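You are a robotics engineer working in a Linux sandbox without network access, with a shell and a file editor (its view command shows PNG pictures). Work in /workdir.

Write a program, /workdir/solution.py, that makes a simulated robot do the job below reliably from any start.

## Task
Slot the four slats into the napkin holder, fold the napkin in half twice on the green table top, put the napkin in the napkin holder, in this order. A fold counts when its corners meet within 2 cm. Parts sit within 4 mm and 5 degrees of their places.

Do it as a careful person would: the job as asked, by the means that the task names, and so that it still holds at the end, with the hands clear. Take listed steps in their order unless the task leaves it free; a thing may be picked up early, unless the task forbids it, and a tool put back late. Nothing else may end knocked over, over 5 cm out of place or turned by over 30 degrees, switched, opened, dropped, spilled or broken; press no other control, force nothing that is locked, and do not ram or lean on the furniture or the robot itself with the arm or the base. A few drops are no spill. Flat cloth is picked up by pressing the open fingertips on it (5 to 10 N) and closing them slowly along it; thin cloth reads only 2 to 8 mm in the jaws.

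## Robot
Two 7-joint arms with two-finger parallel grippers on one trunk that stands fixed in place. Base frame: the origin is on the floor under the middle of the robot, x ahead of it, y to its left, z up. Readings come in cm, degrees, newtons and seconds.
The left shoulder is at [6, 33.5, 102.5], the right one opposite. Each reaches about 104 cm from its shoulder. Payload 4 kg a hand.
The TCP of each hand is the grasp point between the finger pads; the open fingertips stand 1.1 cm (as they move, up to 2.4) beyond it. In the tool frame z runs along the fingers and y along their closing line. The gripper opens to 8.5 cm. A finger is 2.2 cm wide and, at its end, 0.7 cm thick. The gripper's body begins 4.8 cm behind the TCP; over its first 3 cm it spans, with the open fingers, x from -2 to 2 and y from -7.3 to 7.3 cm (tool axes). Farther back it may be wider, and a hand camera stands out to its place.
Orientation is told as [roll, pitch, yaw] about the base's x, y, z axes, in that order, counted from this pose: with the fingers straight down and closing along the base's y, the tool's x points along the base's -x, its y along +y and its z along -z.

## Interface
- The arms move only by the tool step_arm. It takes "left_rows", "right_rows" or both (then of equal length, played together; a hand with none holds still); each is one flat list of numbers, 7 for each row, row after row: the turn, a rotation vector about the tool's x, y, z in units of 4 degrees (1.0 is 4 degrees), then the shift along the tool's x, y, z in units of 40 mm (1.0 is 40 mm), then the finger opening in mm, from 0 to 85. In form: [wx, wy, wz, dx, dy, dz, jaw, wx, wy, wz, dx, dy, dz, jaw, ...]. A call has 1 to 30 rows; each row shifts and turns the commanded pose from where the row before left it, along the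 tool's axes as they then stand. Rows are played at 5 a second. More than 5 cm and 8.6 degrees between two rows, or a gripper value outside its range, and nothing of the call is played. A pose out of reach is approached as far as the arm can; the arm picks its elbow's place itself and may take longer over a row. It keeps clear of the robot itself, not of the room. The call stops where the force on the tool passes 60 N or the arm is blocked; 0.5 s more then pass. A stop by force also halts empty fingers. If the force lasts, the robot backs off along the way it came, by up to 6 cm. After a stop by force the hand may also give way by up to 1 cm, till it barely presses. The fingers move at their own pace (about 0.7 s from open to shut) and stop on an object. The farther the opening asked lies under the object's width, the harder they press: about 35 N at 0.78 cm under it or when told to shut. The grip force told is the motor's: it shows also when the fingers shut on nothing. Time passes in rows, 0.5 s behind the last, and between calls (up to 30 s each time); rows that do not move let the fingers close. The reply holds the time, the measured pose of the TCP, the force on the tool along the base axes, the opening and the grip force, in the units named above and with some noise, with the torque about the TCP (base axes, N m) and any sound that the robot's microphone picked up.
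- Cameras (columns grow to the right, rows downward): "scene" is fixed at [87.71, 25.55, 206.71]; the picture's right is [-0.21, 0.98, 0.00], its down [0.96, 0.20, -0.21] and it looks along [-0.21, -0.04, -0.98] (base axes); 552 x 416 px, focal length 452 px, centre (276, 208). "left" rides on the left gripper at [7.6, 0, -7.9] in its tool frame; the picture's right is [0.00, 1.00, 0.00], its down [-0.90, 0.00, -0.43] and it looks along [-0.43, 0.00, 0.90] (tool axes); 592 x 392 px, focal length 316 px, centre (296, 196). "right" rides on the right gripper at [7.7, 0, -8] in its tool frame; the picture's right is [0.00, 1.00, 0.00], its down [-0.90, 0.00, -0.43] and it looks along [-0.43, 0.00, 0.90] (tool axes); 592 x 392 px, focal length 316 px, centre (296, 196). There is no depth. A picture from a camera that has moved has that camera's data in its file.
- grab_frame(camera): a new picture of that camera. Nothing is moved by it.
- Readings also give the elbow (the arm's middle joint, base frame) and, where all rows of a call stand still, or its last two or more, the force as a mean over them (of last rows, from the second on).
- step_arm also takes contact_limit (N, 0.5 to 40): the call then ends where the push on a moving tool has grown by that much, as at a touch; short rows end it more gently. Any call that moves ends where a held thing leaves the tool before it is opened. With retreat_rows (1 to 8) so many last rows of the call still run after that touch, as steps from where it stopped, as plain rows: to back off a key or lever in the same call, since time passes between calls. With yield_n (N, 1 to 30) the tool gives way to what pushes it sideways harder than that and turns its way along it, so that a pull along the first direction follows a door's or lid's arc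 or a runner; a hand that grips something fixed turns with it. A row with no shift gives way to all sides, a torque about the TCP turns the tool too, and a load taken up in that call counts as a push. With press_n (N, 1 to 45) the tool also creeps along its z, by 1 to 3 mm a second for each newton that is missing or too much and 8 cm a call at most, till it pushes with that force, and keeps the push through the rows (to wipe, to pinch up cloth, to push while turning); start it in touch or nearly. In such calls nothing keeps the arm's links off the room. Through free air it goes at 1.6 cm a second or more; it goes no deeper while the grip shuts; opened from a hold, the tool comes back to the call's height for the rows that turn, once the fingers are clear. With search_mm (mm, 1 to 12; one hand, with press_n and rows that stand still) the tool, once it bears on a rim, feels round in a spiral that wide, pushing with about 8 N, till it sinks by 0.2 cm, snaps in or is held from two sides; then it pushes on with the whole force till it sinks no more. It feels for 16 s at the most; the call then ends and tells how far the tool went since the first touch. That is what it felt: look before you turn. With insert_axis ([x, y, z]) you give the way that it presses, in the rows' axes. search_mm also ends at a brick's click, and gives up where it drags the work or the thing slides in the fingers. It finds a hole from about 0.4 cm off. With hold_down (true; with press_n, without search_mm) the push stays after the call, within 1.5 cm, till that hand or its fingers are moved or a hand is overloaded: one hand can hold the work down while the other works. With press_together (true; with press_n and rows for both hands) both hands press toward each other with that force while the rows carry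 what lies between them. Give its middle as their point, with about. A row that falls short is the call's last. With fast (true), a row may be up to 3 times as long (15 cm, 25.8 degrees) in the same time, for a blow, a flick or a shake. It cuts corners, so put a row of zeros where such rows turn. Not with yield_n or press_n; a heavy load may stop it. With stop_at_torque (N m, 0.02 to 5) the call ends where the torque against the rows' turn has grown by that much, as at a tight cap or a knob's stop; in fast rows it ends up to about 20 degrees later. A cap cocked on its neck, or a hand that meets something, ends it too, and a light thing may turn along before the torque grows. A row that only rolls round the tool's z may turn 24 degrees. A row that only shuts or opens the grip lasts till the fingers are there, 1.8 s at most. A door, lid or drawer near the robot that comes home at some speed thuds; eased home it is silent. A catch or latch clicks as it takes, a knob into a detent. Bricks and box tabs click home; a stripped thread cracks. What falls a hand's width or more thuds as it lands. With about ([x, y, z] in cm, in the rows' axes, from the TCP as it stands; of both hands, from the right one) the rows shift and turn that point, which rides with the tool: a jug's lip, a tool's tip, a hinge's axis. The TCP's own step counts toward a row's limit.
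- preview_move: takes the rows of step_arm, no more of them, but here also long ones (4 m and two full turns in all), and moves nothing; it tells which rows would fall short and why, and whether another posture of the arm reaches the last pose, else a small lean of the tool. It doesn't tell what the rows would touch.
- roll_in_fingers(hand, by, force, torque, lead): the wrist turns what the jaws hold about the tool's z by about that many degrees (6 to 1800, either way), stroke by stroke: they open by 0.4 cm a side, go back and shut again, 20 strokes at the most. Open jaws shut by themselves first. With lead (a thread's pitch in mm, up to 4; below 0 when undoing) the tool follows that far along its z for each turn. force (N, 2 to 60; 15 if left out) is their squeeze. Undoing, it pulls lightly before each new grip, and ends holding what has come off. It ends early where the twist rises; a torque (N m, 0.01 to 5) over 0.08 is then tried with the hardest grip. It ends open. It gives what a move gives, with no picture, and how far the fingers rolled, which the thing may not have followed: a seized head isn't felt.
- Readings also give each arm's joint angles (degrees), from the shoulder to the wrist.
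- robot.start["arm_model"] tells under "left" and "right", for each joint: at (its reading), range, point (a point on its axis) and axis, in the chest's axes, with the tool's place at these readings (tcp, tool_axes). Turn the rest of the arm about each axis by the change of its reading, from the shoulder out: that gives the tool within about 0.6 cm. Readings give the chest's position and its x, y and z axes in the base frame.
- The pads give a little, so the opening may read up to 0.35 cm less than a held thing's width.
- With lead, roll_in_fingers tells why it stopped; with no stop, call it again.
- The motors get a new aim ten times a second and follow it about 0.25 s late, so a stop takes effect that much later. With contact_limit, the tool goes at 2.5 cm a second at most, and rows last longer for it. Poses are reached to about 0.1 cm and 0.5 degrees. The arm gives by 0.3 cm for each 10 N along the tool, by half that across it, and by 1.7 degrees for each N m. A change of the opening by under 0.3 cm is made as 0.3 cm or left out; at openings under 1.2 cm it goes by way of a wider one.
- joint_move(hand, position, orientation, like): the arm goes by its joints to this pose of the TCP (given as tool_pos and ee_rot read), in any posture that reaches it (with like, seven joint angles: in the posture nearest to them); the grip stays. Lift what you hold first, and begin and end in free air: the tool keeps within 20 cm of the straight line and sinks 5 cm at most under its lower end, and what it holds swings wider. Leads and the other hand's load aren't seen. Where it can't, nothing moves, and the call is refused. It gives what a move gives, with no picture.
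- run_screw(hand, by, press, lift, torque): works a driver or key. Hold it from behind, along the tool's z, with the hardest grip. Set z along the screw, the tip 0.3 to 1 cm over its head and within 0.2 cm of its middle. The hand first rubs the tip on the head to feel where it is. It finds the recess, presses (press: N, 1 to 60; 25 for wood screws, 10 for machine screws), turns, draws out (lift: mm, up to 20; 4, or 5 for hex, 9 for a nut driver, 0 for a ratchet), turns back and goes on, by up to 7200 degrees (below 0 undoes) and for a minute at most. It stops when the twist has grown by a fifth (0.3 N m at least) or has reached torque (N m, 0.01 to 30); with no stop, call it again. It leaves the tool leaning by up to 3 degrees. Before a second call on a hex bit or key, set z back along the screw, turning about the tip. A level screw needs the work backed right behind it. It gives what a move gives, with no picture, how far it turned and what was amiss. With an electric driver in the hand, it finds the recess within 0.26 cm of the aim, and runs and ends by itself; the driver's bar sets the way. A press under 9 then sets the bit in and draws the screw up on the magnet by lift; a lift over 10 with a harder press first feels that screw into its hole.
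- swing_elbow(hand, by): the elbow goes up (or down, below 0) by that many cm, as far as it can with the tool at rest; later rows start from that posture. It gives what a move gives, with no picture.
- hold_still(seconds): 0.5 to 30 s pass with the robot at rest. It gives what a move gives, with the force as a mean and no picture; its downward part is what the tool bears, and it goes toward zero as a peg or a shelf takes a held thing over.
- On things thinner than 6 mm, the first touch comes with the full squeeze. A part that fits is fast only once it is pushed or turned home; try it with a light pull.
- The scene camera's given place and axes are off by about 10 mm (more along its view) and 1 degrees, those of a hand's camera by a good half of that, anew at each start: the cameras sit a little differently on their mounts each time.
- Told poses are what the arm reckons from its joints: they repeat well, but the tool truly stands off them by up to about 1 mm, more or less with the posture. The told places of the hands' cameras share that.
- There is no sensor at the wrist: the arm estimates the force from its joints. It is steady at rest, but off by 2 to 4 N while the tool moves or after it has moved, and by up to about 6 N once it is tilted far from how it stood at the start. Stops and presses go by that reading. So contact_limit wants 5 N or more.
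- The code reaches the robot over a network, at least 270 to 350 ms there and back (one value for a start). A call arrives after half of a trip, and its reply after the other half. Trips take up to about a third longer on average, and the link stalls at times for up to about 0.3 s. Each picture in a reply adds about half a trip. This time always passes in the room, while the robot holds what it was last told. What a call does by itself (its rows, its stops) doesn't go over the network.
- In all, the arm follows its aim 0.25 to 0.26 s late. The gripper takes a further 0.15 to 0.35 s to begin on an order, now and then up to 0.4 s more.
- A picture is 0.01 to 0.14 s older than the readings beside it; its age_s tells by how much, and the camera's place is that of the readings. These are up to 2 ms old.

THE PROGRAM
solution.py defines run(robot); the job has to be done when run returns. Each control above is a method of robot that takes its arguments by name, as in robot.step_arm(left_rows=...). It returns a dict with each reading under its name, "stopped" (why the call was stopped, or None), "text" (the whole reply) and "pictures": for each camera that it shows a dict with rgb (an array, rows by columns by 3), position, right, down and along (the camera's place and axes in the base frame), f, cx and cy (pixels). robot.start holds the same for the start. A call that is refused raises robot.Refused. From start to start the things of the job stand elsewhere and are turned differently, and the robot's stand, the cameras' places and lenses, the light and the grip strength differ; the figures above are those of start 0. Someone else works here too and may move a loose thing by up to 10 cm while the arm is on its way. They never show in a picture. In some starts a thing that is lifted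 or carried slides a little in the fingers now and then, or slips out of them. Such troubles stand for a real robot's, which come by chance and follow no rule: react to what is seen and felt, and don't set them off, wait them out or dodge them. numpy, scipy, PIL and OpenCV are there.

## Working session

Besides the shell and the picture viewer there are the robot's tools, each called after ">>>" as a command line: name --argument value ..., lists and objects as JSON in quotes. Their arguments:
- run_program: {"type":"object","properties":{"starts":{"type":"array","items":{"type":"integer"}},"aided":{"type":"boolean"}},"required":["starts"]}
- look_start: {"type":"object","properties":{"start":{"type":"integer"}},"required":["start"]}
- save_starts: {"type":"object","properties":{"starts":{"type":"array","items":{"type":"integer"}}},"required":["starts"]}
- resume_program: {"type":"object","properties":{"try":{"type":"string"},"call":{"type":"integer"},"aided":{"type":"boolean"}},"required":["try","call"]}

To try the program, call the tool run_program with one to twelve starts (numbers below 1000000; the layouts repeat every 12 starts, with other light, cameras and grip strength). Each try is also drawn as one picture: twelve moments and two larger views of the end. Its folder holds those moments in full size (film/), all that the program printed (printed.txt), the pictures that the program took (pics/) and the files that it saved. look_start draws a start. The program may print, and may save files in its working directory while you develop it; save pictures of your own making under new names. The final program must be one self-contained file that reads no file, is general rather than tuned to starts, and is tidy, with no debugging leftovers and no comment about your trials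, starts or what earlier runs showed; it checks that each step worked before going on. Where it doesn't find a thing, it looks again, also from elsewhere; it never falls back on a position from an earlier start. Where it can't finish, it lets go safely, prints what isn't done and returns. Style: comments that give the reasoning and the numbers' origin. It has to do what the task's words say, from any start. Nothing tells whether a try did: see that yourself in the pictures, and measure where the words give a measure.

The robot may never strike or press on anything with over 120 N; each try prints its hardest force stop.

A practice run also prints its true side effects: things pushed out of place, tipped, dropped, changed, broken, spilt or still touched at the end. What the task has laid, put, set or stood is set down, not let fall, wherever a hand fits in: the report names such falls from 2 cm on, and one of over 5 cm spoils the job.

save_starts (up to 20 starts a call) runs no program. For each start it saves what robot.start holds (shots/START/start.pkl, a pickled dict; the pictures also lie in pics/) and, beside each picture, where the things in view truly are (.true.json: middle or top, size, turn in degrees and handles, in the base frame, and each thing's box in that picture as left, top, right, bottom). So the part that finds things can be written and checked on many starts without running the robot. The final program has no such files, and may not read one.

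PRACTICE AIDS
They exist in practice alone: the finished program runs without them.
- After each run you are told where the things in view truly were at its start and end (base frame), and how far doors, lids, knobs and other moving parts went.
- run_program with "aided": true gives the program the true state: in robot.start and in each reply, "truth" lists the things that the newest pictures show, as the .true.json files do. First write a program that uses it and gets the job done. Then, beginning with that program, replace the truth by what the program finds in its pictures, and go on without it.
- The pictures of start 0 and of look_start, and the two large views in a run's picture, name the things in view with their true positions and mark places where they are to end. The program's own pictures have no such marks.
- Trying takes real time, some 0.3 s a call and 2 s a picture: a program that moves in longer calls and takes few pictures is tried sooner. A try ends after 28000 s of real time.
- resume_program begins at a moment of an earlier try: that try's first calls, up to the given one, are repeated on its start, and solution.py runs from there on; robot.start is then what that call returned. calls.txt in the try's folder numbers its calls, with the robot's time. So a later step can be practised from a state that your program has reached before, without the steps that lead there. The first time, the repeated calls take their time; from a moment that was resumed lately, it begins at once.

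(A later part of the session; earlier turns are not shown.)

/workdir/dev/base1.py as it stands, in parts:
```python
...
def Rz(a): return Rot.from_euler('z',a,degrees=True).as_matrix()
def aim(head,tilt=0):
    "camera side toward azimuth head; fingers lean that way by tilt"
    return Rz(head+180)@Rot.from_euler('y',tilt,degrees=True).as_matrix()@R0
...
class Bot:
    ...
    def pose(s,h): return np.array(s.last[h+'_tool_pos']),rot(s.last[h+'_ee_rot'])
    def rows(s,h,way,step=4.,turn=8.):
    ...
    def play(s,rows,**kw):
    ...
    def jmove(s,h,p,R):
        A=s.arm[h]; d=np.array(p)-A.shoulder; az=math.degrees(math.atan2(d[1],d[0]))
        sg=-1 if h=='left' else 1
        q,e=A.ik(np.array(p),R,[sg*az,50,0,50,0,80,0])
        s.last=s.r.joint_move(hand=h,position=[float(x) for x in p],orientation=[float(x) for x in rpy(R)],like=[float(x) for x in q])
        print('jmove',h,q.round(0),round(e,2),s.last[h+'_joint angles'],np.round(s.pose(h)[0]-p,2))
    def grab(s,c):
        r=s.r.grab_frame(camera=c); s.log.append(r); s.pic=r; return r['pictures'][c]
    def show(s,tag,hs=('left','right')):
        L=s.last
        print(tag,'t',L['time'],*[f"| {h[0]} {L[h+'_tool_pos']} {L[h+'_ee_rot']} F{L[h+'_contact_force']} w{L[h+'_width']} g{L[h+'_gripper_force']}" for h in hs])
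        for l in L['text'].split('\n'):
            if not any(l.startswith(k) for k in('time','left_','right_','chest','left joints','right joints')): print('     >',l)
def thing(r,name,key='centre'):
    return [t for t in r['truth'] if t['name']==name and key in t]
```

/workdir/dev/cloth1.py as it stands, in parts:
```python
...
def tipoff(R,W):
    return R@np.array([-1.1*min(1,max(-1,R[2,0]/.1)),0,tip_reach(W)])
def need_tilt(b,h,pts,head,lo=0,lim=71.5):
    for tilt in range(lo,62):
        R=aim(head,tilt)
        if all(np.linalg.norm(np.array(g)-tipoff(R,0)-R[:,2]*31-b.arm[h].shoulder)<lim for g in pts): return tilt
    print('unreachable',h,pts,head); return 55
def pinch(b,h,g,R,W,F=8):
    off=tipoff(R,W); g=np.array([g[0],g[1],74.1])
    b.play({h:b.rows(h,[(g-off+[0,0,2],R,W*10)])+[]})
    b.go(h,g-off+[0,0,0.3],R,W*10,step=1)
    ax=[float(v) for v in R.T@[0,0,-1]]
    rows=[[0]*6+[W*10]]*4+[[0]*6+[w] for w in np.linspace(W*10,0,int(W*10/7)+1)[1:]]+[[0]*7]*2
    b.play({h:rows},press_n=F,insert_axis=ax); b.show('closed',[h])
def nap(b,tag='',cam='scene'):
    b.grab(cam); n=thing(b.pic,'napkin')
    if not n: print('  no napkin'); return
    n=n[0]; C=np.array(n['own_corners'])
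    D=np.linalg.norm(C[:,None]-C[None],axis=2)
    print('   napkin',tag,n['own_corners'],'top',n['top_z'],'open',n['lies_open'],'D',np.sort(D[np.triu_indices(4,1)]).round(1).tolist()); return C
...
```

View /workdir/z.png

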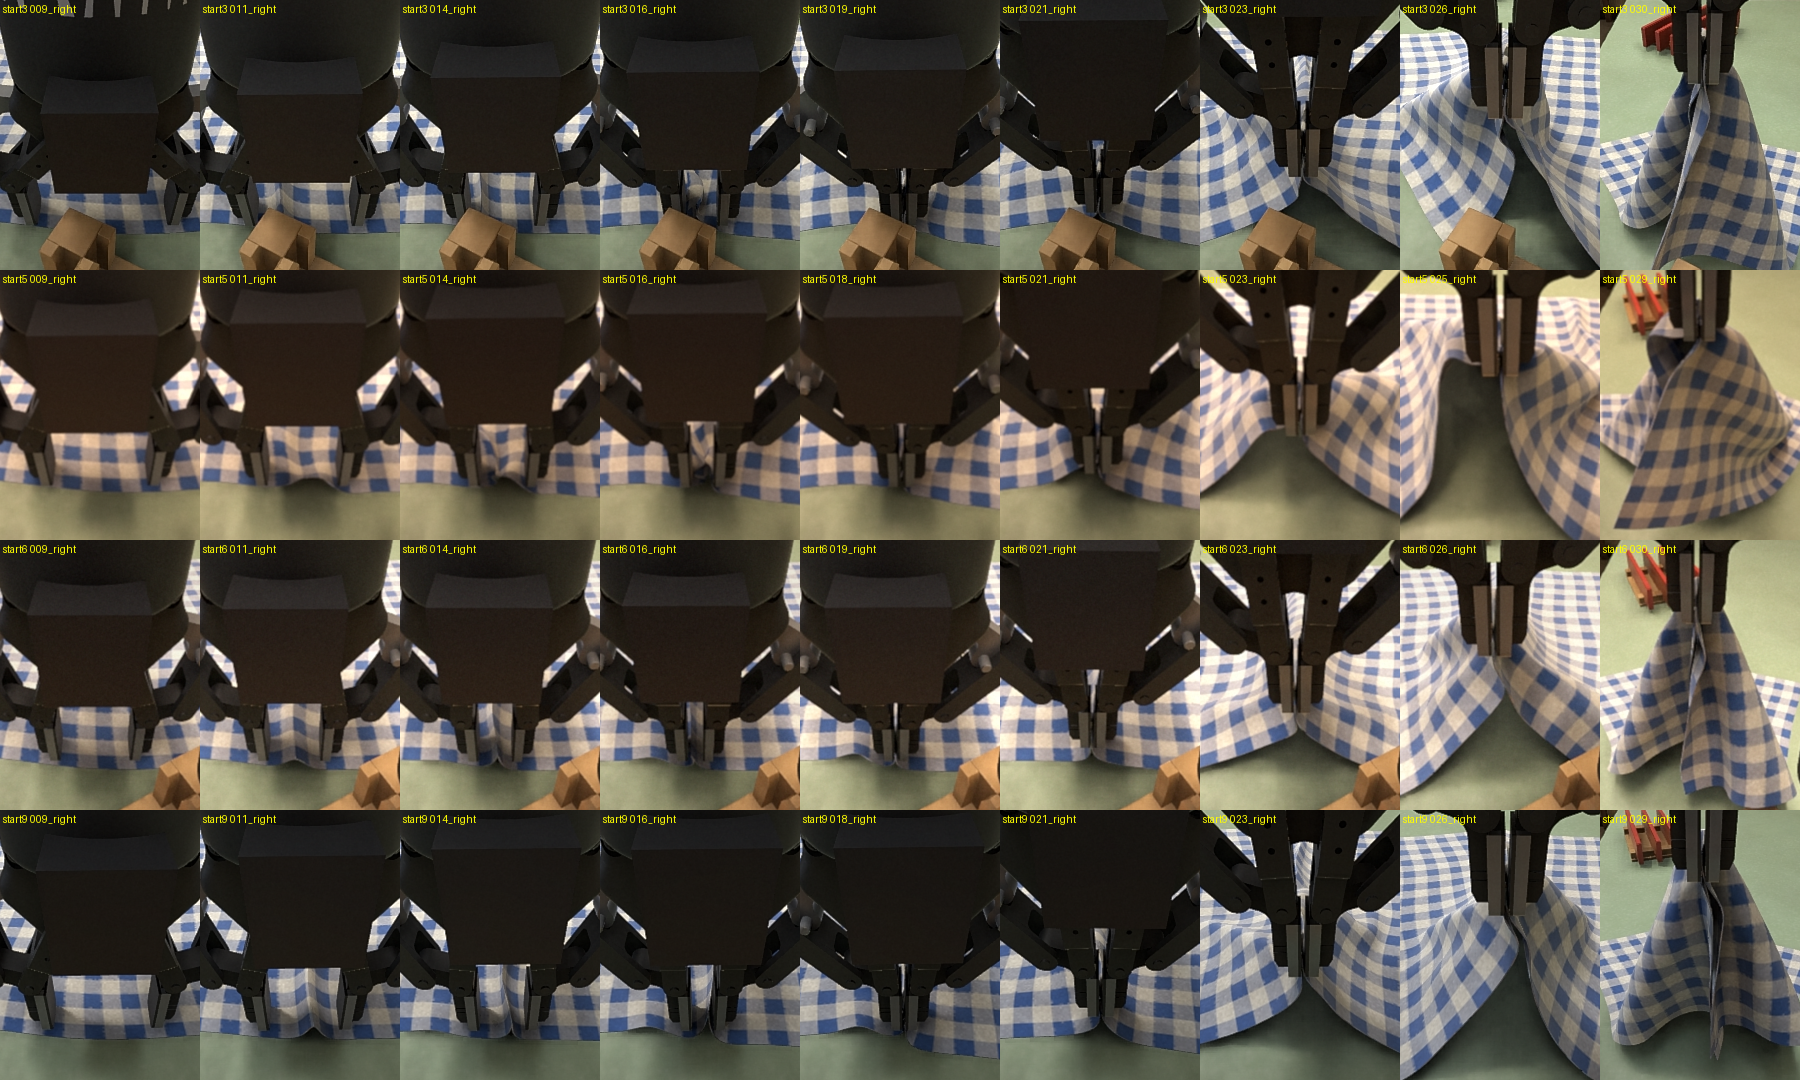

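```bash
cd /workdir && cat > dev/cloth2.py <<'EOF'
LOG=open('log.txt','w')
def print(*a): LOG.write(' '.join(str(x) for x in a)+'\n'); LOG.flush()
LAY={(66.6,-10.3):0,(68.3,-7.4):1,(67.8,-7.4):2,(73.1,-8.2):3,(71.3,-13.0):4,(64.1,-9.2):5,(70.8,-8.5):6,(74.6,-11.8):7,(66.6,-6.0):8,(72.5,-11.8):9,(71.2,-7.2):10,(69.6,-6.3):11}
H2=('left','right')
class Pair:
    "two pinches as one rigid frame"
    def __init__(s,b,G,R):
        s.b=b; s.c=(G['left']+G['right'])/2; s.c[2]=74.1
        s.arm={h:(G[h]-s.c)*[1,1,0] for h in H2}; s.R=dict(R)
    def way(s,keys):
        "keys: (centre, turn, lean vector deg)"
        out={h:[] for h in H2}
        for k in keys:
            T=Rz(k[1]); L=Rot.from_rotvec(k[2],degrees=True).as_matrix() if len(k)>2 else np.eye(3)
            for h in H2:
                R=L@T@s.R[h]; tip=np.array(k[0])+T@s.arm[h]
                out[h].append((tip-L@T@tipoff(s.R[h],0),R))
        return out
    def go(s,keys):
        w=s.way(keys); return s.b.play({h:s.b.rows(h,w[h],4.9,8.5) for h in H2})
def lin(a,b,n): return [np.array(a,float)+(np.array(b,float)-np.array(a,float))*t for t in np.linspace(0,1,n+1)[1:]]
def release(b,w=20):
    b.play({h:[[0]*6+[w]] for h in H2})
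    b.play({h:b.rows(h,[(b.pose(h)[0]+[0,0,4],b.pose(h)[1]),(b.pose(h)[0]+[0,0,14],b.pose(h)[1],45)],1.5) for h in H2})
def lay(b,P,start,turn,d,run,lean=0,top=17,end=.3):
    d=np.array(d,float); ax=np.cross([0,0,1],d)
    keys=[]
    n=22
    for t in np.linspace(0,1,n+1)[1:]:
        x=run*t; z=end+(top-end)*max(0,1-x/(run-3))
        keys.append((np.array([start[0],start[1],74.1+z])+d*x,turn,ax*lean*t))
    P.go(keys)
EOF
cat dev/base1.py dev/cloth1.py dev/cloth2.py > solution.py; cat >> solution.py <<'EOF'
def run(robot):
    b=Bot(robot)
    Hd=thing(robot.start,'napkin holder')[0]
    L=LAY[tuple(Hd['centre'][:2])]
    W,W2,run1,lean={5:(4.5,4.5,22,0),6:(4.5,5.5,22,30),9:(5,5,25,0),3:(4.5,4.5,25,30),11:(5,4.5,20,30),0:(4.5,5,22,15),4:(4.5,5,22,15),10:(4.5,4,22,0)}[L]
    print('variant',L,W,W2,run1,lean)
    C=np.array(thing(robot.start,'napkin')[0]['own_corners']); c=C.mean(0)
    def corner(sx,sy): return C[np.argmax((C-c)@[sx,sy,0])]
    SY={'left':1,'right':-1}
    G={};Rr={}
    for h in H2:
        G[h]=(corner(1,SY[h])+corner(-1,SY[h]))/2+[0,-SY[h]*1.8,0]; head=-90*SY[h]
        t=need_tilt(b,h,[G[h],G[h]+[0,0,17],[75,G[h][1],91]],head,10); Rr[h]=aim(head,t); print(h,t)
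        b.jmove(h,G[h]-tipoff(Rr[h],W)+[0,0,12],Rr[h])
    for h in H2: pinch(b,h,G[h],Rr[h],W)
    P=Pair(b,G,Rr); c=P.c
    x0=min(75,54.5+run1)
    P.go([(p,0) for p in lin(c,c+[0,0,17],14)]+[(p,0) for p in lin(c+[0,0,17],[x0,c[1],91.1],6)]); nap(b,'hang1','left')
    lay(b,P,[x0,c[1]],0,[-1,0,0],x0-54.5,lean); b.show('down1'); nap(b,'down1','left')
    release(b); C=nap(b,'fold1','left'); b.grab('right')
    # fold 2
    ym=C[:,1].mean(); xf=C[:,0].mean()
    G={'left':np.array([xf-1.8,ym,74.1]),'right':np.array([xf-15.3+1.8,ym,74.1])}
    Rr={'left':aim(0,0),'right':aim(0,42)}
    b.jmove('left',G['left']+[0,8,18],Rr['left']); b.jmove('right',G['right']+[0,-4,15],Rr['right'])
    b.go('left',G['left']+[0,0,10],Rr['left'],W2*10)
    for h in H2: pinch(b,h,G[h],Rr[h],W2)
    P=Pair(b,G,Rr); c=P.c
    P.go([(p,0) for p in lin(c,c+[0,0,17],14)]); b.show('hang2'); nap(b,'hang2','scene'); b.grab('right')
    st=np.array([75,24,91.1])
    P.go([(p,t) for p,t in zip(lin(c+[0,0,17],st,16),np.linspace(0,90,17)[1:])]); b.show('turned'); nap(b,'turned','right')
    lay(b,P,st,90,[-1,0,0],21,lean); b.show('down2'); nap(b,'down2','right')
    release(b); C=nap(b,'fold2','right'); b.grab('left'); b.grab('scene')
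EOF
```

```text
(no output)
```

>>> run_program --starts '[5,6,9,3,11,0,4,10]' --aided true

```text
start 5: the program ran to its end; ended at 96 s after 37 calls; force stops 0; side effects: none; picture: runs/007_start5/film.png
truly, at the start (base frame, cm): napkin holder middle [64.1, -9.2, 76.1], turned 2.0 degrees; side slat middle [57.2, 52.8, 76.6], turned -73.0 degrees; side slat middle [60.4, 53.8, 76.6], turned -73.0 degrees; side slat middle [63.7, 54.8, 76.6], turned -73.0 degrees; side slat middle [66.9, 55.8, 76.6], turned -73.0 degrees; napkin middle [70.3, 24.9, 74.0], its own corners [[53.8, 41.9, 74.1], [53.6, 9.5, 74.1], [85.9, 8.6, 74.1], [86.2, 41.0, 74.1]], 100% lying open; green table top top [79.8, 25.0, 74.0], turned -90.0 degrees; napkin holder top [64.1, -9.2, 75.0], turned 2.0 degrees; slotted block middle [62.1, 54.3, 74.9], turned -73.0 degrees
truly, at the end (base frame, cm): napkin holder middle [64.1, -9.2, 76.1], turned 2.0 degrees; side slat middle [57.2, 52.8, 76.6], turned -73.0 degrees; side slat middle [60.5, 53.9, 76.6], turned -73.0 degrees; side slat middle [63.7, 54.9, 76.6], turned -73.0 degrees; side slat middle [67.0, 55.9, 76.6], turned -73.0 degrees; napkin middle [76.7, 29.5, 75.7], its own corners [[73.5, 19.4, 74.1], [72.4, 30.7, 76.4], [87.0, 24.4, 74.1], [82.7, 38.6, 74.1]], 26% lying open; green table top top [79.8, 25.0, 74.0], turned -90.0 degrees; slotted block middle [62.1, 54.4, 74.9], turned -73.0 degrees

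start 6: the program ran to its end; ended at 100 s after 37 calls; force stops 0; side effects: none; picture: runs/007_start6/film.png
truly, at the start (base frame, cm): napkin holder middle [70.8, -8.5, 76.1], turned 118.0 degrees; side slat middle [59.0, 52.8, 76.6], turned -70.0 degrees; side slat middle [62.2, 54.0, 76.6], turned -70.0 degrees; side slat middle [65.4, 55.1, 76.6], turned -70.0 degrees; side slat middle [68.6, 56.3, 76.6], turned -70.0 degrees; napkin middle [70.3, 24.9, 74.0], its own corners [[53.8, 41.9, 74.1], [53.6, 9.5, 74.1], [85.9, 8.6, 74.1], [86.2, 41.0, 74.1]], 100% lying open; green table top top [79.8, 25.0, 74.0], turned -90.0 degrees; napkin holder top [70.8, -8.5, 75.0], turned 118.0 degrees; slotted block middle [63.8, 54.5, 74.9], turned -70.0 degrees
truly, at the end (base frame, cm): napkin holder middle [70.8, -8.5, 76.1], turned 118.0 degrees; side slat middle [59.1, 52.7, 76.6], turned -71.0 degrees; side slat middle [62.3, 53.9, 76.6], turned -71.0 degrees; side slat middle [65.5, 55.0, 76.6], turned -71.0 degrees; side slat middle [68.8, 56.1, 76.6], turned -71.0 degrees; napkin middle [72.3, 27.4, 75.6], its own corners [[72.0, 12.2, 74.9], [76.7, 13.3, 74.2], [79.3, 33.0, 74.1], [68.0, 37.6, 74.1]], 32% lying open; green table top top [79.8, 25.0, 74.0], turned -90.0 degrees; napkin holder top [70.8, -8.5, 75.0], turned 118.0 degrees; slotted block middle [63.9, 54.4, 74.9], turned -71.0 degrees

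start 9: the program ran to its end; ended at 105 s after 37 calls; force stops 0; side effects: none; picture: runs/007_start9/film.png
truly, at the start (base frame, cm): napkin holder middle [72.5, -11.8, 76.1], turned -162.0 degrees; side slat middle [57.8, 57.2, 76.6], turned -74.0 degrees; side slat middle [61.1, 58.1, 76.6], turned -74.0 degrees; side slat middle [64.4, 59.1, 76.6], turned -74.0 degrees; side slat middle [67.6, 60.0, 76.6], turned -74.0 degrees; napkin middle [70.3, 25.0, 74.0], its own corners [[53.8, 41.9, 74.1], [53.6, 9.5, 74.1], [85.9, 8.7, 74.1], [86.1, 41.0, 74.1]], 100% lying open; green table top top [79.8, 25.0, 74.0], turned -90.0 degrees; napkin holder top [72.5, -11.8, 75.0], turned -162.0 degrees; slotted block middle [62.7, 58.6, 74.9], turned -74.0 degrees
truly, at the end (base frame, cm): napkin holder middle [72.5, -11.8, 76.1], turned -162.0 degrees; side slat middle [57.5, 57.6, 76.6], turned -71.0 degrees; side slat middle [60.7, 58.7, 76.6], turned -70.0 degrees; side slat middle [63.9, 59.9, 76.6], turned -70.0 degrees; side slat middle [67.3, 60.8, 77.3], turned -72.0 degrees; napkin middle [75.0, 31.3, 76.8], its own corners [[76.9, 26.9, 74.1], [73.6, 32.1, 74.7], [80.6, 26.1, 74.1], [71.5, 34.7, 74.1]], 23% lying open; green table top top [79.8, 25.0, 74.0], turned -90.0 degrees; slotted block middle [62.3, 59.3, 74.9], turned -70.0 degrees

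start 3: the program ran to its end; ended at 97 s after 37 calls; force stops 0; side effects: none; picture: runs/007_start3/film.png
truly, at the start (base frame, cm): napkin holder middle [73.1, -8.2, 76.1], turned 153.0 degrees; side slat middle [64.3, 61.3, 76.6], turned -123.0 degrees; side slat middle [67.1, 59.5, 76.6], turned -123.0 degrees; side slat middle [70.0, 57.6, 76.6], turned -123.0 degrees; side slat middle [72.9, 55.8, 76.6], turned -123.0 degrees; napkin middle [70.3, 25.0, 74.0], its own corners [[53.8, 41.9, 74.1], [53.6, 9.5, 74.1], [85.9, 8.7, 74.1], [86.1, 41.0, 74.1]], 100% lying open; green table top top [79.8, 25.0, 74.0], turned -90.0 degrees; napkin holder top [73.1, -8.2, 75.0], turned 153.0 degrees
truly, at the end (base frame, cm): napkin holder middle [73.8, -8.9, 76.1], turned 149.0 degrees; side slat middle [64.4, 61.3, 76.6], turned -123.0 degrees; side slat middle [67.2, 59.5, 76.6], turned -123.0 degrees; side slat middle [70.1, 57.6, 76.6], turned -123.0 degrees; side slat middle [72.9, 55.8, 76.6], turned -123.0 degrees; napkin middle [76.2, 31.4, 77.1], its own corners [[77.0, 19.7, 74.9], [76.3, 20.3, 74.1], [81.3, 30.6, 74.1], [74.0, 39.0, 74.1]], 20% lying open; green table top top [79.8, 25.0, 74.0], turned -90.0 degrees; napkin holder top [73.8, -8.9, 75.0], turned 149.0 degrees; slotted block middle [68.7, 58.5, 74.9], turned -123.0 degrees

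start 11: the program ran to its end; ended at 102 s after 37 calls; force stops 0; side effects: none; picture: runs/007_start11/film.png
truly, at the start (base frame, cm): napkin holder middle [69.6, -6.3, 76.1], turned -95.0 degrees; side slat middle [59.1, 57.8, 76.6], turned -88.0 degrees; side slat middle [62.4, 58.0, 76.6], turned -88.0 degrees; side slat middle [65.8, 58.1, 76.6], turned -88.0 degrees; side slat middle [69.2, 58.2, 76.6], turned -88.0 degrees; napkin middle [70.3, 25.0, 74.0], its own corners [[53.8, 41.9, 74.1], [53.6, 9.5, 74.1], [85.9, 8.7, 74.1], [86.1, 41.0, 74.1]], 100% lying open; green table top top [79.8, 25.0, 74.0], turned -90.0 degrees; napkin holder top [69.6, -6.3, 75.0], turned -95.0 degrees; slotted block middle [64.1, 58.0, 74.9], turned -88.0 degrees
truly, at the end (base frame, cm): napkin holder middle [69.6, -6.3, 76.1], turned -95.0 degrees; side slat middle [59.1, 58.0, 76.6], turned -88.0 degrees; side slat middle [62.5, 58.1, 76.6], turned -88.0 degrees; side slat middle [65.9, 58.2, 76.6], turned -88.0 degrees; side slat middle [69.3, 58.5, 76.6], turned -88.0 degrees; napkin middle [74.5, 31.7, 75.7], its own corners [[72.1, 19.6, 74.1], [73.8, 36.7, 74.1], [79.9, 24.1, 74.1], [73.9, 36.0, 74.0]], 27% lying open; green table top top [79.8, 25.0, 74.0], turned -90.0 degrees; slotted block middle [64.2, 58.2, 74.9], turned -88.0 degrees

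start 0: the program ran to its end; ended at 99 s after 37 calls; force stops 0; side effects: none; picture: runs/007_start0/film.png
truly, at the start (base frame, cm): napkin holder middle [66.6, -10.3, 76.1], turned -163.0 degrees; side slat middle [60.1, 56.7, 76.6], turned -126.0 degrees; side slat middle [62.8, 54.7, 76.6], turned -126.0 degrees; side slat middle [65.6, 52.7, 76.6], turned -126.0 degrees; side slat middle [68.3, 50.7, 76.6], turned -126.0 degrees; napkin middle [67.0, 25.1, 74.0], its own corners [[51.0, 42.4, 74.1], [50.0, 10.1, 74.1], [82.2, 8.5, 74.1], [83.2, 40.8, 74.1]], 100% lying open; green table top top [79.8, 25.0, 74.0], turned -90.0 degrees; napkin holder top [66.6, -10.3, 75.0], turned -163.0 degrees; slotted block middle [64.2, 53.7, 74.9], turned -126.0 degrees
truly, at the end (base frame, cm): napkin holder middle [66.6, -10.3, 76.1], turned -163.0 degrees; side slat middle [60.0, 56.4, 76.6], turned -118.0 degrees; side slat middle [63.0, 54.8, 76.6], turned -118.0 degrees; side slat middle [66.0, 53.2, 76.6], turned -118.0 degrees; side slat middle [69.0, 51.7, 76.6], turned -118.0 degrees; napkin middle [73.5, 31.3, 75.7], its own corners [[71.6, 24.7, 74.7], [75.4, 35.6, 75.4], [79.1, 28.2, 74.6], [73.9, 34.7, 74.1]], 22% lying open; green table top top [79.8, 25.0, 74.0], turned -90.0 degrees; slotted block middle [64.5, 54.0, 74.9], turned -118.0 degrees

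start 4: the program crashed; ended at 0 s after 1 calls; force stops 0; side effects: none; picture: runs/007_start4/film.png
truly, at the start (base frame, cm): napkin holder middle [71.3, -13.0, 76.1], turned -146.0 degrees; side slat middle [58.3, 53.5, 76.6], turned -100.0 degrees; side slat middle [61.7, 52.9, 76.6], turned -100.0 degrees; side slat middle [65.0, 52.3, 76.6], turned -100.0 degrees; side slat middle [68.4, 51.7, 76.6], turned -100.0 degrees; napkin middle [74.4, 24.7, 74.0], its own corners [[56.8, 40.4, 74.1], [58.9, 8.2, 74.1], [91.1, 9.6, 74.1], [89.1, 41.8, 74.1]], 100% lying open; green table top top [79.8, 25.0, 74.0], turned -90.0 degrees; napkin holder top [71.3, -13.0, 75.0], turned -146.0 degrees; slotted block middle [63.3, 52.6, 74.9], turned -100.0 degrees
truly, at the end (base frame, cm): napkin holder middle [71.3, -13.0, 76.1], turned -146.0 degrees; side slat middle [58.3, 53.5, 76.6], turned -100.0 degrees; side slat middle [61.7, 52.9, 76.6], turned -100.0 degrees; side slat middle [65.0, 52.3, 76.6], turned -100.0 degrees; side slat middle [68.4, 51.7, 76.6], turned -100.0 degrees; napkin middle [74.4, 24.7, 74.0], its own corners [[56.8, 40.4, 74.1], [58.9, 8.2, 74.1], [91.1, 9.6, 74.1], [89.1, 41.8, 74.1]], 100% lying open; green table top top [79.8, 25.0, 74.0], turned -90.0 degrees; napkin holder top [71.3, -13.0, 75.0], turned -146.0 degrees; slotted block middle [63.3, 52.6, 74.9], turned -100.0 degrees
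Traceback (most recent call last):
  File "solution.py", line 155, in run
    b.jmove(h,G[h]-tipoff(Rr[h],W)+[0,0,12],Rr[h])
    ~~~~~~~^^^^^^^^^^^^^^^^^^^^^^^^^^^^^^^^^^^^^^^
  File "solution.py", line 75, in jmove
    s.last=s.r.joint_move(hand=h,position=[float(x) for x in p],orientation=[float(x) for x in rpy(R)],like=[float(x) for x in q])
           ~~~~~~~~~~~~~~^^^^^^^^^^^^^^^^^^^^^^^^^^^^^^^^^^^^^^^^^^^^^^^^^^^^^^^^^^^^^^^^^^^^^^^^^^^^^^^^^^^^^^^^^^^^^^^^^^^^^^^^^
Refused: it found no way there; nothing moved

start 10: the program crashed; ended at 0 s after 1 calls; force stops 0; side effects: none; picture: runs/007_start10/film.png
truly, at the start (base frame, cm): napkin holder middle [71.2, -7.2, 76.1], turned 72.0 degrees; side slat middle [60.5, 61.6, 76.6], turned -117.0 degrees; side slat middle [63.5, 60.0, 76.6], turned -117.0 degrees; side slat middle [66.6, 58.4, 76.6], turned -117.0 degrees; side slat middle [69.6, 56.9, 76.6], turned -117.0 degrees; napkin middle [73.5, 23.0, 74.0], its own corners [[57.3, 40.1, 74.1], [56.6, 7.9, 74.1], [88.9, 6.5, 74.1], [89.6, 38.9, 74.1]], 100% lying open; green table top top [79.8, 25.0, 74.0], turned -90.0 degrees; napkin holder top [71.2, -7.2, 75.0], turned 72.0 degrees; slotted block middle [65.1, 59.2, 74.9], turned -117.0 degrees
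truly, at the end (base frame, cm): napkin holder middle [71.2, -7.2, 76.1], turned 72.0 degrees; side slat middle [60.5, 61.6, 76.6], turned -117.0 degrees; side slat middle [63.5, 60.0, 76.6], turned -117.0 degrees; side slat middle [66.6, 58.4, 76.6], turned -117.0 degrees; side slat middle [69.6, 56.9, 76.6], turned -117.0 degrees; napkin middle [73.5, 23.0, 74.0], its own corners [[57.3, 40.1, 74.1], [56.6, 7.9, 74.1], [88.9, 6.5, 74.1], [89.6, 38.9, 74.1]], 100% lying open; green table top top [79.8, 25.0, 74.0], turned -90.0 degrees; napkin holder top [71.2, -7.2, 75.0], turned 72.0 degrees; slotted block middle [65.1, 59.2, 74.9], turned -117.0 degrees
Traceback (most recent call last):
  File "solution.py", line 155, in run
    b.jmove(h,G[h]-tipoff(Rr[h],W)+[0,0,12],Rr[h])
    ~~~~~~~^^^^^^^^^^^^^^^^^^^^^^^^^^^^^^^^^^^^^^^
  File "solution.py", line 75, in jmove
    s.last=s.r.joint_move(hand=h,position=[float(x) for x in p],orientation=[float(x) for x in rpy(R)],like=[float(x) for x in q])
           ~~~~~~~~~~~~~~^^^^^^^^^^^^^^^^^^^^^^^^^^^^^^^^^^^^^^^^^^^^^^^^^^^^^^^^^^^^^^^^^^^^^^^^^^^^^^^^^^^^^^^^^^^^^^^^^^^^^^^^^
Refused: it found no way there; nothing moved
```

```bash
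cd /workdir; ls runs | tail -8; for d in runs/007*; do echo == $d; grep -h "variant\|napkin\|STOP\|>" $d/log.txt | sed 's/\[\[.*\]\] top/top/' | cut -c1-200; grep closed $d/log.txt | grep -o "w[0-9.]* g" | tr '\n' ' '; echo; done
```

```text
007_start0
007_start10
007_start11
007_start3
007_start4
007_start5
007_start6
007_start9
== runs/007_start0
variant 0 4.5 5 22 15
   napkin hang1 top 91.6 open 0.5 D [8.9, 20.4, 27.3, 29.0, 29.2, 29.4]
     > left hand out of reach, approached as far as the arm can: row 1 (row 1: joint 4, 6 at its end (1 is at the shoulder); short by 3.9 cm and 1.0 degrees)
   napkin down1 top 91.7 open 0.45 D [7.5, 19.6, 26.6, 27.3, 28.1, 28.4]
   napkin fold1 top 80.0 open 0.46 D [6.7, 18.0, 24.2, 27.1, 27.6, 28.4]
   napkin hang2 top 94.6 open 0.28 D [9.4, 12.3, 15.9, 18.2, 18.2, 18.4]
     > right hand out of reach, approached as far as the arm can: row 16 (row 16: joint 4 at its end (1 is at the shoulder); short by 1.3 cm and 5.0 degrees)
   napkin turned top 95.2 open 0.17 D [6.9, 8.5, 11.5, 12.0, 13.1, 15.9]
     > right hand out of reach, approached as far as the arm can: row 1 (row 1: joint 4 at its end (1 is at the shoulder); short by 0.8 cm and 4.0 degrees)
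   napkin down2 top 94.3 open 0.17 D [7.7, 8.7, 11.1, 11.3, 13.3, 16.0]
   napkin fold2 top 79.8 open 0.22 D [2.2, 8.3, 8.3, 8.3, 10.3, 11.6]
w0.0 g w0.2 g w0.2 g w0.0 g 
== runs/007_start10
variant 10 4.5 4 22 0

== runs/007_start11
variant 11 5 4.5 20 30
   napkin hang1 top 92.2 open 0.49 D [5.5, 23.3, 25.7, 28.3, 28.7, 29.9]
     > left hand out of reach, approached as far as the arm can: row 1 (row 1: joint 4, 6 at its end (1 is at the shoulder); short by 3.0 cm and 2.0 degrees)
   napkin down1 top 92.3 open 0.45 D [5.5, 22.5, 24.9, 26.7, 27.9, 29.1]
   napkin fold1 top 81.1 open 0.48 D [6.9, 21.0, 24.9, 25.9, 27.7, 29.3]
   napkin hang2 top 92.8 open 0.32 D [14.0, 15.3, 15.7, 16.2, 21.0, 24.0]
     > right hand out of reach, approached as far as the arm can: row 16 (row 16: joint 4 at its end (1 is at the shoulder); short by 1.3 cm and 5.0 degrees)
   napkin turned top 93.4 open 0.17 D [8.2, 9.7, 12.9, 13.1, 13.6, 14.1]
     > right hand out of reach, approached as far as the arm can: row 1 (row 1: joint 4 at its end (1 is at the shoulder); short by 0.8 cm and 4.0 degrees)
   napkin down2 top 92.6 open 0.18 D [8.6, 8.8, 12.8, 13.2, 13.3, 13.9]
   napkin fold2 top 81.6 open 0.27 D [0.7, 9.0, 13.3, 14.0, 16.5, 17.2]
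w0.0 g w0.25 g w0.21 g w0.0 g 
== runs/007_start3
variant 3 4.5 4.5 25 30
   napkin hang1 top 74.1 open 1.0 D [32.3, 32.3, 32.3, 32.4, 45.3, 46.2]
     > left hand out of reach, approached as far as the arm can: row 1 (row 1: joint 4, 6 at its end (1 is at the shoulder); short by 3.3 cm and 2.0 degrees)
   napkin down1 top 74.1 open 1.0 D [32.3, 32.3, 32.3, 32.4, 45.3, 46.2]
   napkin fold1 top 74.1 open 1.0 D [32.3, 32.3, 32.3, 32.4, 45.3, 46.2]
   napkin hang2 top 91.6 open 0.2 D [7.1, 12.2, 21.8, 23.3, 24.5, 25.9]
     > right hand out of reach, approached as far as the arm can: row 16 (row 16: joint 4 at its end (1 is at the shoulder); short by 1.4 cm and 5.0 degrees)
   napkin turned top 92.6 open 0.17 D [6.6, 10.7, 17.1, 17.7, 23.4, 24.3]
     > right hand out of reach, approached as far as the arm can: row 1 (row 1: joint 4 at its end (1 is at the shoulder); short by 0.8 cm and 4.0 degrees)
   napkin down2 top 92.5 open 0.18 D [6.5, 10.6, 17.2, 18.9, 24.5, 24.6]
   napkin fold2 top 85.5 open 0.2 D [1.2, 11.1, 11.4, 11.7, 18.8, 19.5]
w0.0 g w0.0 g w0.2 g w0.24 g 
== runs/007_start4
variant 4 4.5 5 22 15

== runs/007_start5
variant 5 4.5 4.5 22 0
   napkin hang1 top 91.5 open 0.57 D [4.5, 27.4, 27.9, 28.0, 30.4, 31.5]
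     > left hand out of reach, approached as far as the arm can: row 1 (row 1: joint 4, 6 at its end (1 is at the shoulder); short by 3.4 cm and 2.0 degrees)
   napkin down1 top 91.5 open 0.53 D [4.8, 26.6, 27.0, 27.6, 29.8, 31.7]
   napkin fold1 top 78.5 open 0.56 D [4.1, 26.8, 27.7, 28.8, 29.8, 31.7]
   napkin hang2 top 91.6 open 0.33 D [12.4, 13.6, 13.8, 15.8, 26.3, 27.6]
     > right hand out of reach, approached as far as the arm can: row 16 (row 16: joint 4 at its end (1 is at the shoulder); short by 1.3 cm and 5.0 degrees)
   napkin turned top 92.5 open 0.22 D [10.3, 13.6, 14.6, 15.0, 15.4, 21.6]
     > right hand out of reach, approached as far as the arm can: row 1 (row 1: joint 4 at its end (1 is at the shoulder); short by 0.9 cm and 5.0 degrees)
   napkin down2 top 91.5 open 0.24 D [11.2, 12.7, 14.6, 15.4, 15.6, 21.4]
   napkin fold2 top 79.4 open 0.26 D [11.6, 13.2, 14.4, 14.8, 16.1, 21.3]
w0.0 g w0.15 g w0.2 g w0.0 g 
== runs/007_start6
variant 6 4.5 5.5 22 30
   napkin hang1 top 74.1 open 1.0 D [32.3, 32.4, 32.4, 32.4, 45.3, 46.3]
     > left hand out of reach, approached as far as the arm can: row 1 (row 1: joint 4, 6 at its end (1 is at the shoulder); short by 3.4 cm and 2.0 degrees)
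   napkin down1 top 74.1 open 1.0 D [32.3, 32.4, 32.4, 32.4, 45.3, 46.3]
   napkin fold1 top 74.1 open 1.0 D [32.3, 32.4, 32.4, 32.4, 45.3, 46.3]
   napkin hang2 top 91.8 open 0.17 D [3.7, 8.6, 22.5, 22.8, 23.5, 23.9]
     > right hand out of reach, approached as far as the arm can: row 16 (row 16: joint 4 at its end (1 is at the shoulder); short by 1.3 cm and 5.0 degrees)
   napkin turned top 92.5 open 0.16 D [3.9, 11.4, 19.1, 20.7, 22.9, 24.4]
     > right hand out of reach, approached as far as the arm can: row 1 (row 1: joint 4 at its end (1 is at the shoulder); short by 0.8 cm and 4.0 degrees)
   napkin down2 top 92.1 open 0.16 D [3.8, 11.4, 19.5, 20.6, 23.7, 24.7]
   napkin fold2 top 80.0 open 0.32 D [4.9, 12.2, 19.9, 22.1, 25.7, 25.8]
w0.0 g w0.0 g w0.15 g w0.68 g 
== runs/007_start9
variant 9 5 5 25 0
   napkin hang1 top 92.0 open 0.57 D [6.3, 23.9, 29.2, 30.6, 30.6, 31.4]
     > left hand out of reach, approached as far as the arm can: row 1 (row 1: joint 4, 6 at its end (1 is at the shoulder); short by 3.6 cm and 1.0 degrees)
   napkin down1 top 92.1 open 0.53 D [7.6, 22.8, 27.9, 28.4, 30.8, 30.9]
   napkin fold1 top 78.0 open 0.57 D [3.1, 24.2, 26.1, 29.0, 30.5, 30.9]
   napkin hang2 top 91.6 open 0.22 D [5.3, 7.9, 9.8, 12.7, 20.3, 21.5]
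     > right hand out of reach, approached as far as the arm can: row 16 (row 16: joint 4 at its end (1 is at the shoulder); short by 1.3 cm and 5.0 degrees)
   napkin turned top 92.5 open 0.15 D [4.3, 4.4, 5.0, 8.1, 8.2, 12.2]
     > right hand out of reach, approached as far as the arm can: row 1 (row 1: joint 4 at its end (1 is at the shoulder); short by 0.8 cm and 4.0 degrees)
   napkin down2 top 91.7 open 0.16 D [4.0, 4.1, 4.9, 7.7, 8.5, 12.3]
   napkin fold2 top 84.1 open 0.23 D [3.4, 3.8, 6.2, 9.2, 9.5, 12.5]
w0.0 g w0.84 g w0.53 g w0.0 g 
```

```bash
cd /workdir; for s in 3 6 5 9; do echo == $s; head -9 runs/007_start$s/log.txt | cut -c1-190; done
```

```text
== 3
variant 3 4.5 4.5 25 30
unreachable left [array([69.95, 39.65, 74.1 ]), array([69.95, 39.65, 91.1 ]), [75, np.float64(39.650000000000006), 91]] -90
left 55
jmove left [-28.  78.  -0.  22. -49. 106. 115.] 0.0 [-27.6, 77.7, -0.4, 22.6, -48.9, 105.6, 114.6] [ 0.03 -0.01  0.  ]
right 54
jmove right [ 15.  65.  -0.  52. -61.  63. 104.] 0.0 [14.1, 64.9, -3.7, 51.8, -58.0, 61.4, 103.5] [ 0.   -0.01 -0.05]
closed t 25.3 | l [70.19, 40.95, 77.9] [-0.9, 53.5, 89.1] F[-0.4, -2.8, 7.2] w0.0 g30.1
closed t 33.0 | r [69.44, 10.31, 77.96] [0.4, 54.0, -89.3] F[-4.4, 4.8, 6.8] w0.0 g22.8
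   napkin hang1 [[53.8, 41.9, 74.1], [53.6, 9.5, 74.1], [85.9, 8.7, 74.1], [86.1, 41.0, 74.1]] top 74.1 open 1.0 D [32.3, 32.3, 32.3, 32.4, 45.3, 46.2]
== 6
variant 6 4.5 5.5 22 30
unreachable left [array([70.  , 39.65, 74.1 ]), array([70.  , 39.65, 91.1 ]), [75, np.float64(39.650000000000006), 91]] -90
left 55
jmove left [-28.  78.  -0.  22. -49. 106. 115.] 0.0 [-27.6, 77.7, -0.3, 22.5, -48.9, 105.7, 114.5] [-0.03  0.03 -0.04]
right 54
jmove right [ 15.  65.  -0.  52. -61.  63. 104.] 0.0 [14.3, 64.7, -3.0, 51.9, -58.3, 61.7, 103.3] [-0.02 -0.04  0.  ]
closed t 24.1 | l [70.29, 41.17, 77.9] [-0.8, 53.4, 89.7] F[-0.7, 1.4, 8.5] w0.0 g24.3
closed t 30.5 | r [69.86, 9.9, 77.1] [1.0, 53.7, -89.0] F[-3.8, 1.2, 6.9] w0.0 g22.0
   napkin hang1 [[53.8, 41.9, 74.1], [53.6, 9.5, 74.1], [85.9, 8.6, 74.1], [86.2, 41.0, 74.1]] top 74.1 open 1.0 D [32.3, 32.4, 32.4, 32.4, 45.3, 46.3]
== 5
variant 5 4.5 4.5 22 0
unreachable left [array([70.  , 39.65, 74.1 ]), array([70.  , 39.65, 91.1 ]), [75, np.float64(39.650000000000006), 91]] -90
left 55
jmove left [-28.  78.  -0.  22. -49. 106. 115.] 0.0 [-27.8, 78.3, -1.8, 21.2, -47.6, 106.2, 113.9] [-0.02  0.03 -0.02]
right 54
jmove right [ 15.  65.  -0.  52. -61.  63. 104.] 0.0 [14.4, 65.0, -2.5, 51.4, -58.8, 62.3, 103.8] [ 0.07 -0.03 -0.04]
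closed t 25.3 | l [70.34, 40.95, 77.9] [-0.4, 53.4, 89.8] F[2.5, -2.3, 8.0] w0.0 g30.0
closed t 33.8 | r [70.03, 9.88, 76.42] [0.3, 54.6, -89.9] F[1.3, -1.7, 8.1] w0.15 g36.4
   napkin hang1 [[54.4, 30.6, 74.1], [72.6, 5.1, 77.4], [68.8, 7.5, 77.1], [84.8, 30.1, 74.1]] top 91.5 open 0.57 D [4.5, 27.4, 27.9, 28.0, 30.4, 31.5]
== 9
variant 9 5 5 25 0
unreachable left [array([69.95, 39.65, 74.1 ]), array([69.95, 39.65, 91.1 ]), [75, np.float64(39.650000000000006), 91]] -90
left 55
jmove left [-27.  77.  -0.  23. -49. 106. 115.] 0.0 [-27.6, 77.0, -0.6, 23.9, -48.4, 104.9, 115.4] [-0.01  0.01 -0.  ]
right 54
jmove right [ 16.  65.  -0.  52. -61.  63. 104.] 0.0 [14.0, 64.9, -3.8, 51.9, -57.9, 61.3, 103.6] [ 0.04 -0.01 -0.01]
closed t 25.5 | l [70.27, 40.8, 77.17] [-0.7, 53.7, 89.1] F[-1.0, -1.7, 7.4] w0.0 g32.1
closed t 37.5 | r [69.94, 10.02, 76.34] [0.2, 54.6, -90.0] F[0.1, -1.8, 8.3] w0.84 g14.9
   napkin hang1 [[54.8, 32.1, 74.1], [73.2, 7.7, 76.0], [68.3, 5.0, 78.8], [85.9, 27.8, 74.1]] top 92.0 open 0.57 D [6.3, 23.9, 29.2, 30.6, 30.6, 31.4]
```

```bash
cd /workdir; python3 -c "
from PIL import Image
W=Image.new('RGB',(1776,1176))
W.paste(Image.open('runs/006_start5/pics/029_right.png').crop((200,80,420,340)).resize((880,1040),Image.BICUBIC),(0,0))
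W.paste(Image.open('runs/006_start6/pics/030_right.png').crop((200,100,420,360)).resize((880,1040),Image.BICUBIC),(890,0))
W.crop((0,0,1776,1040)).resize((1332,780)).save('/workdir/z.png')
"
```

```text
(no output)
```

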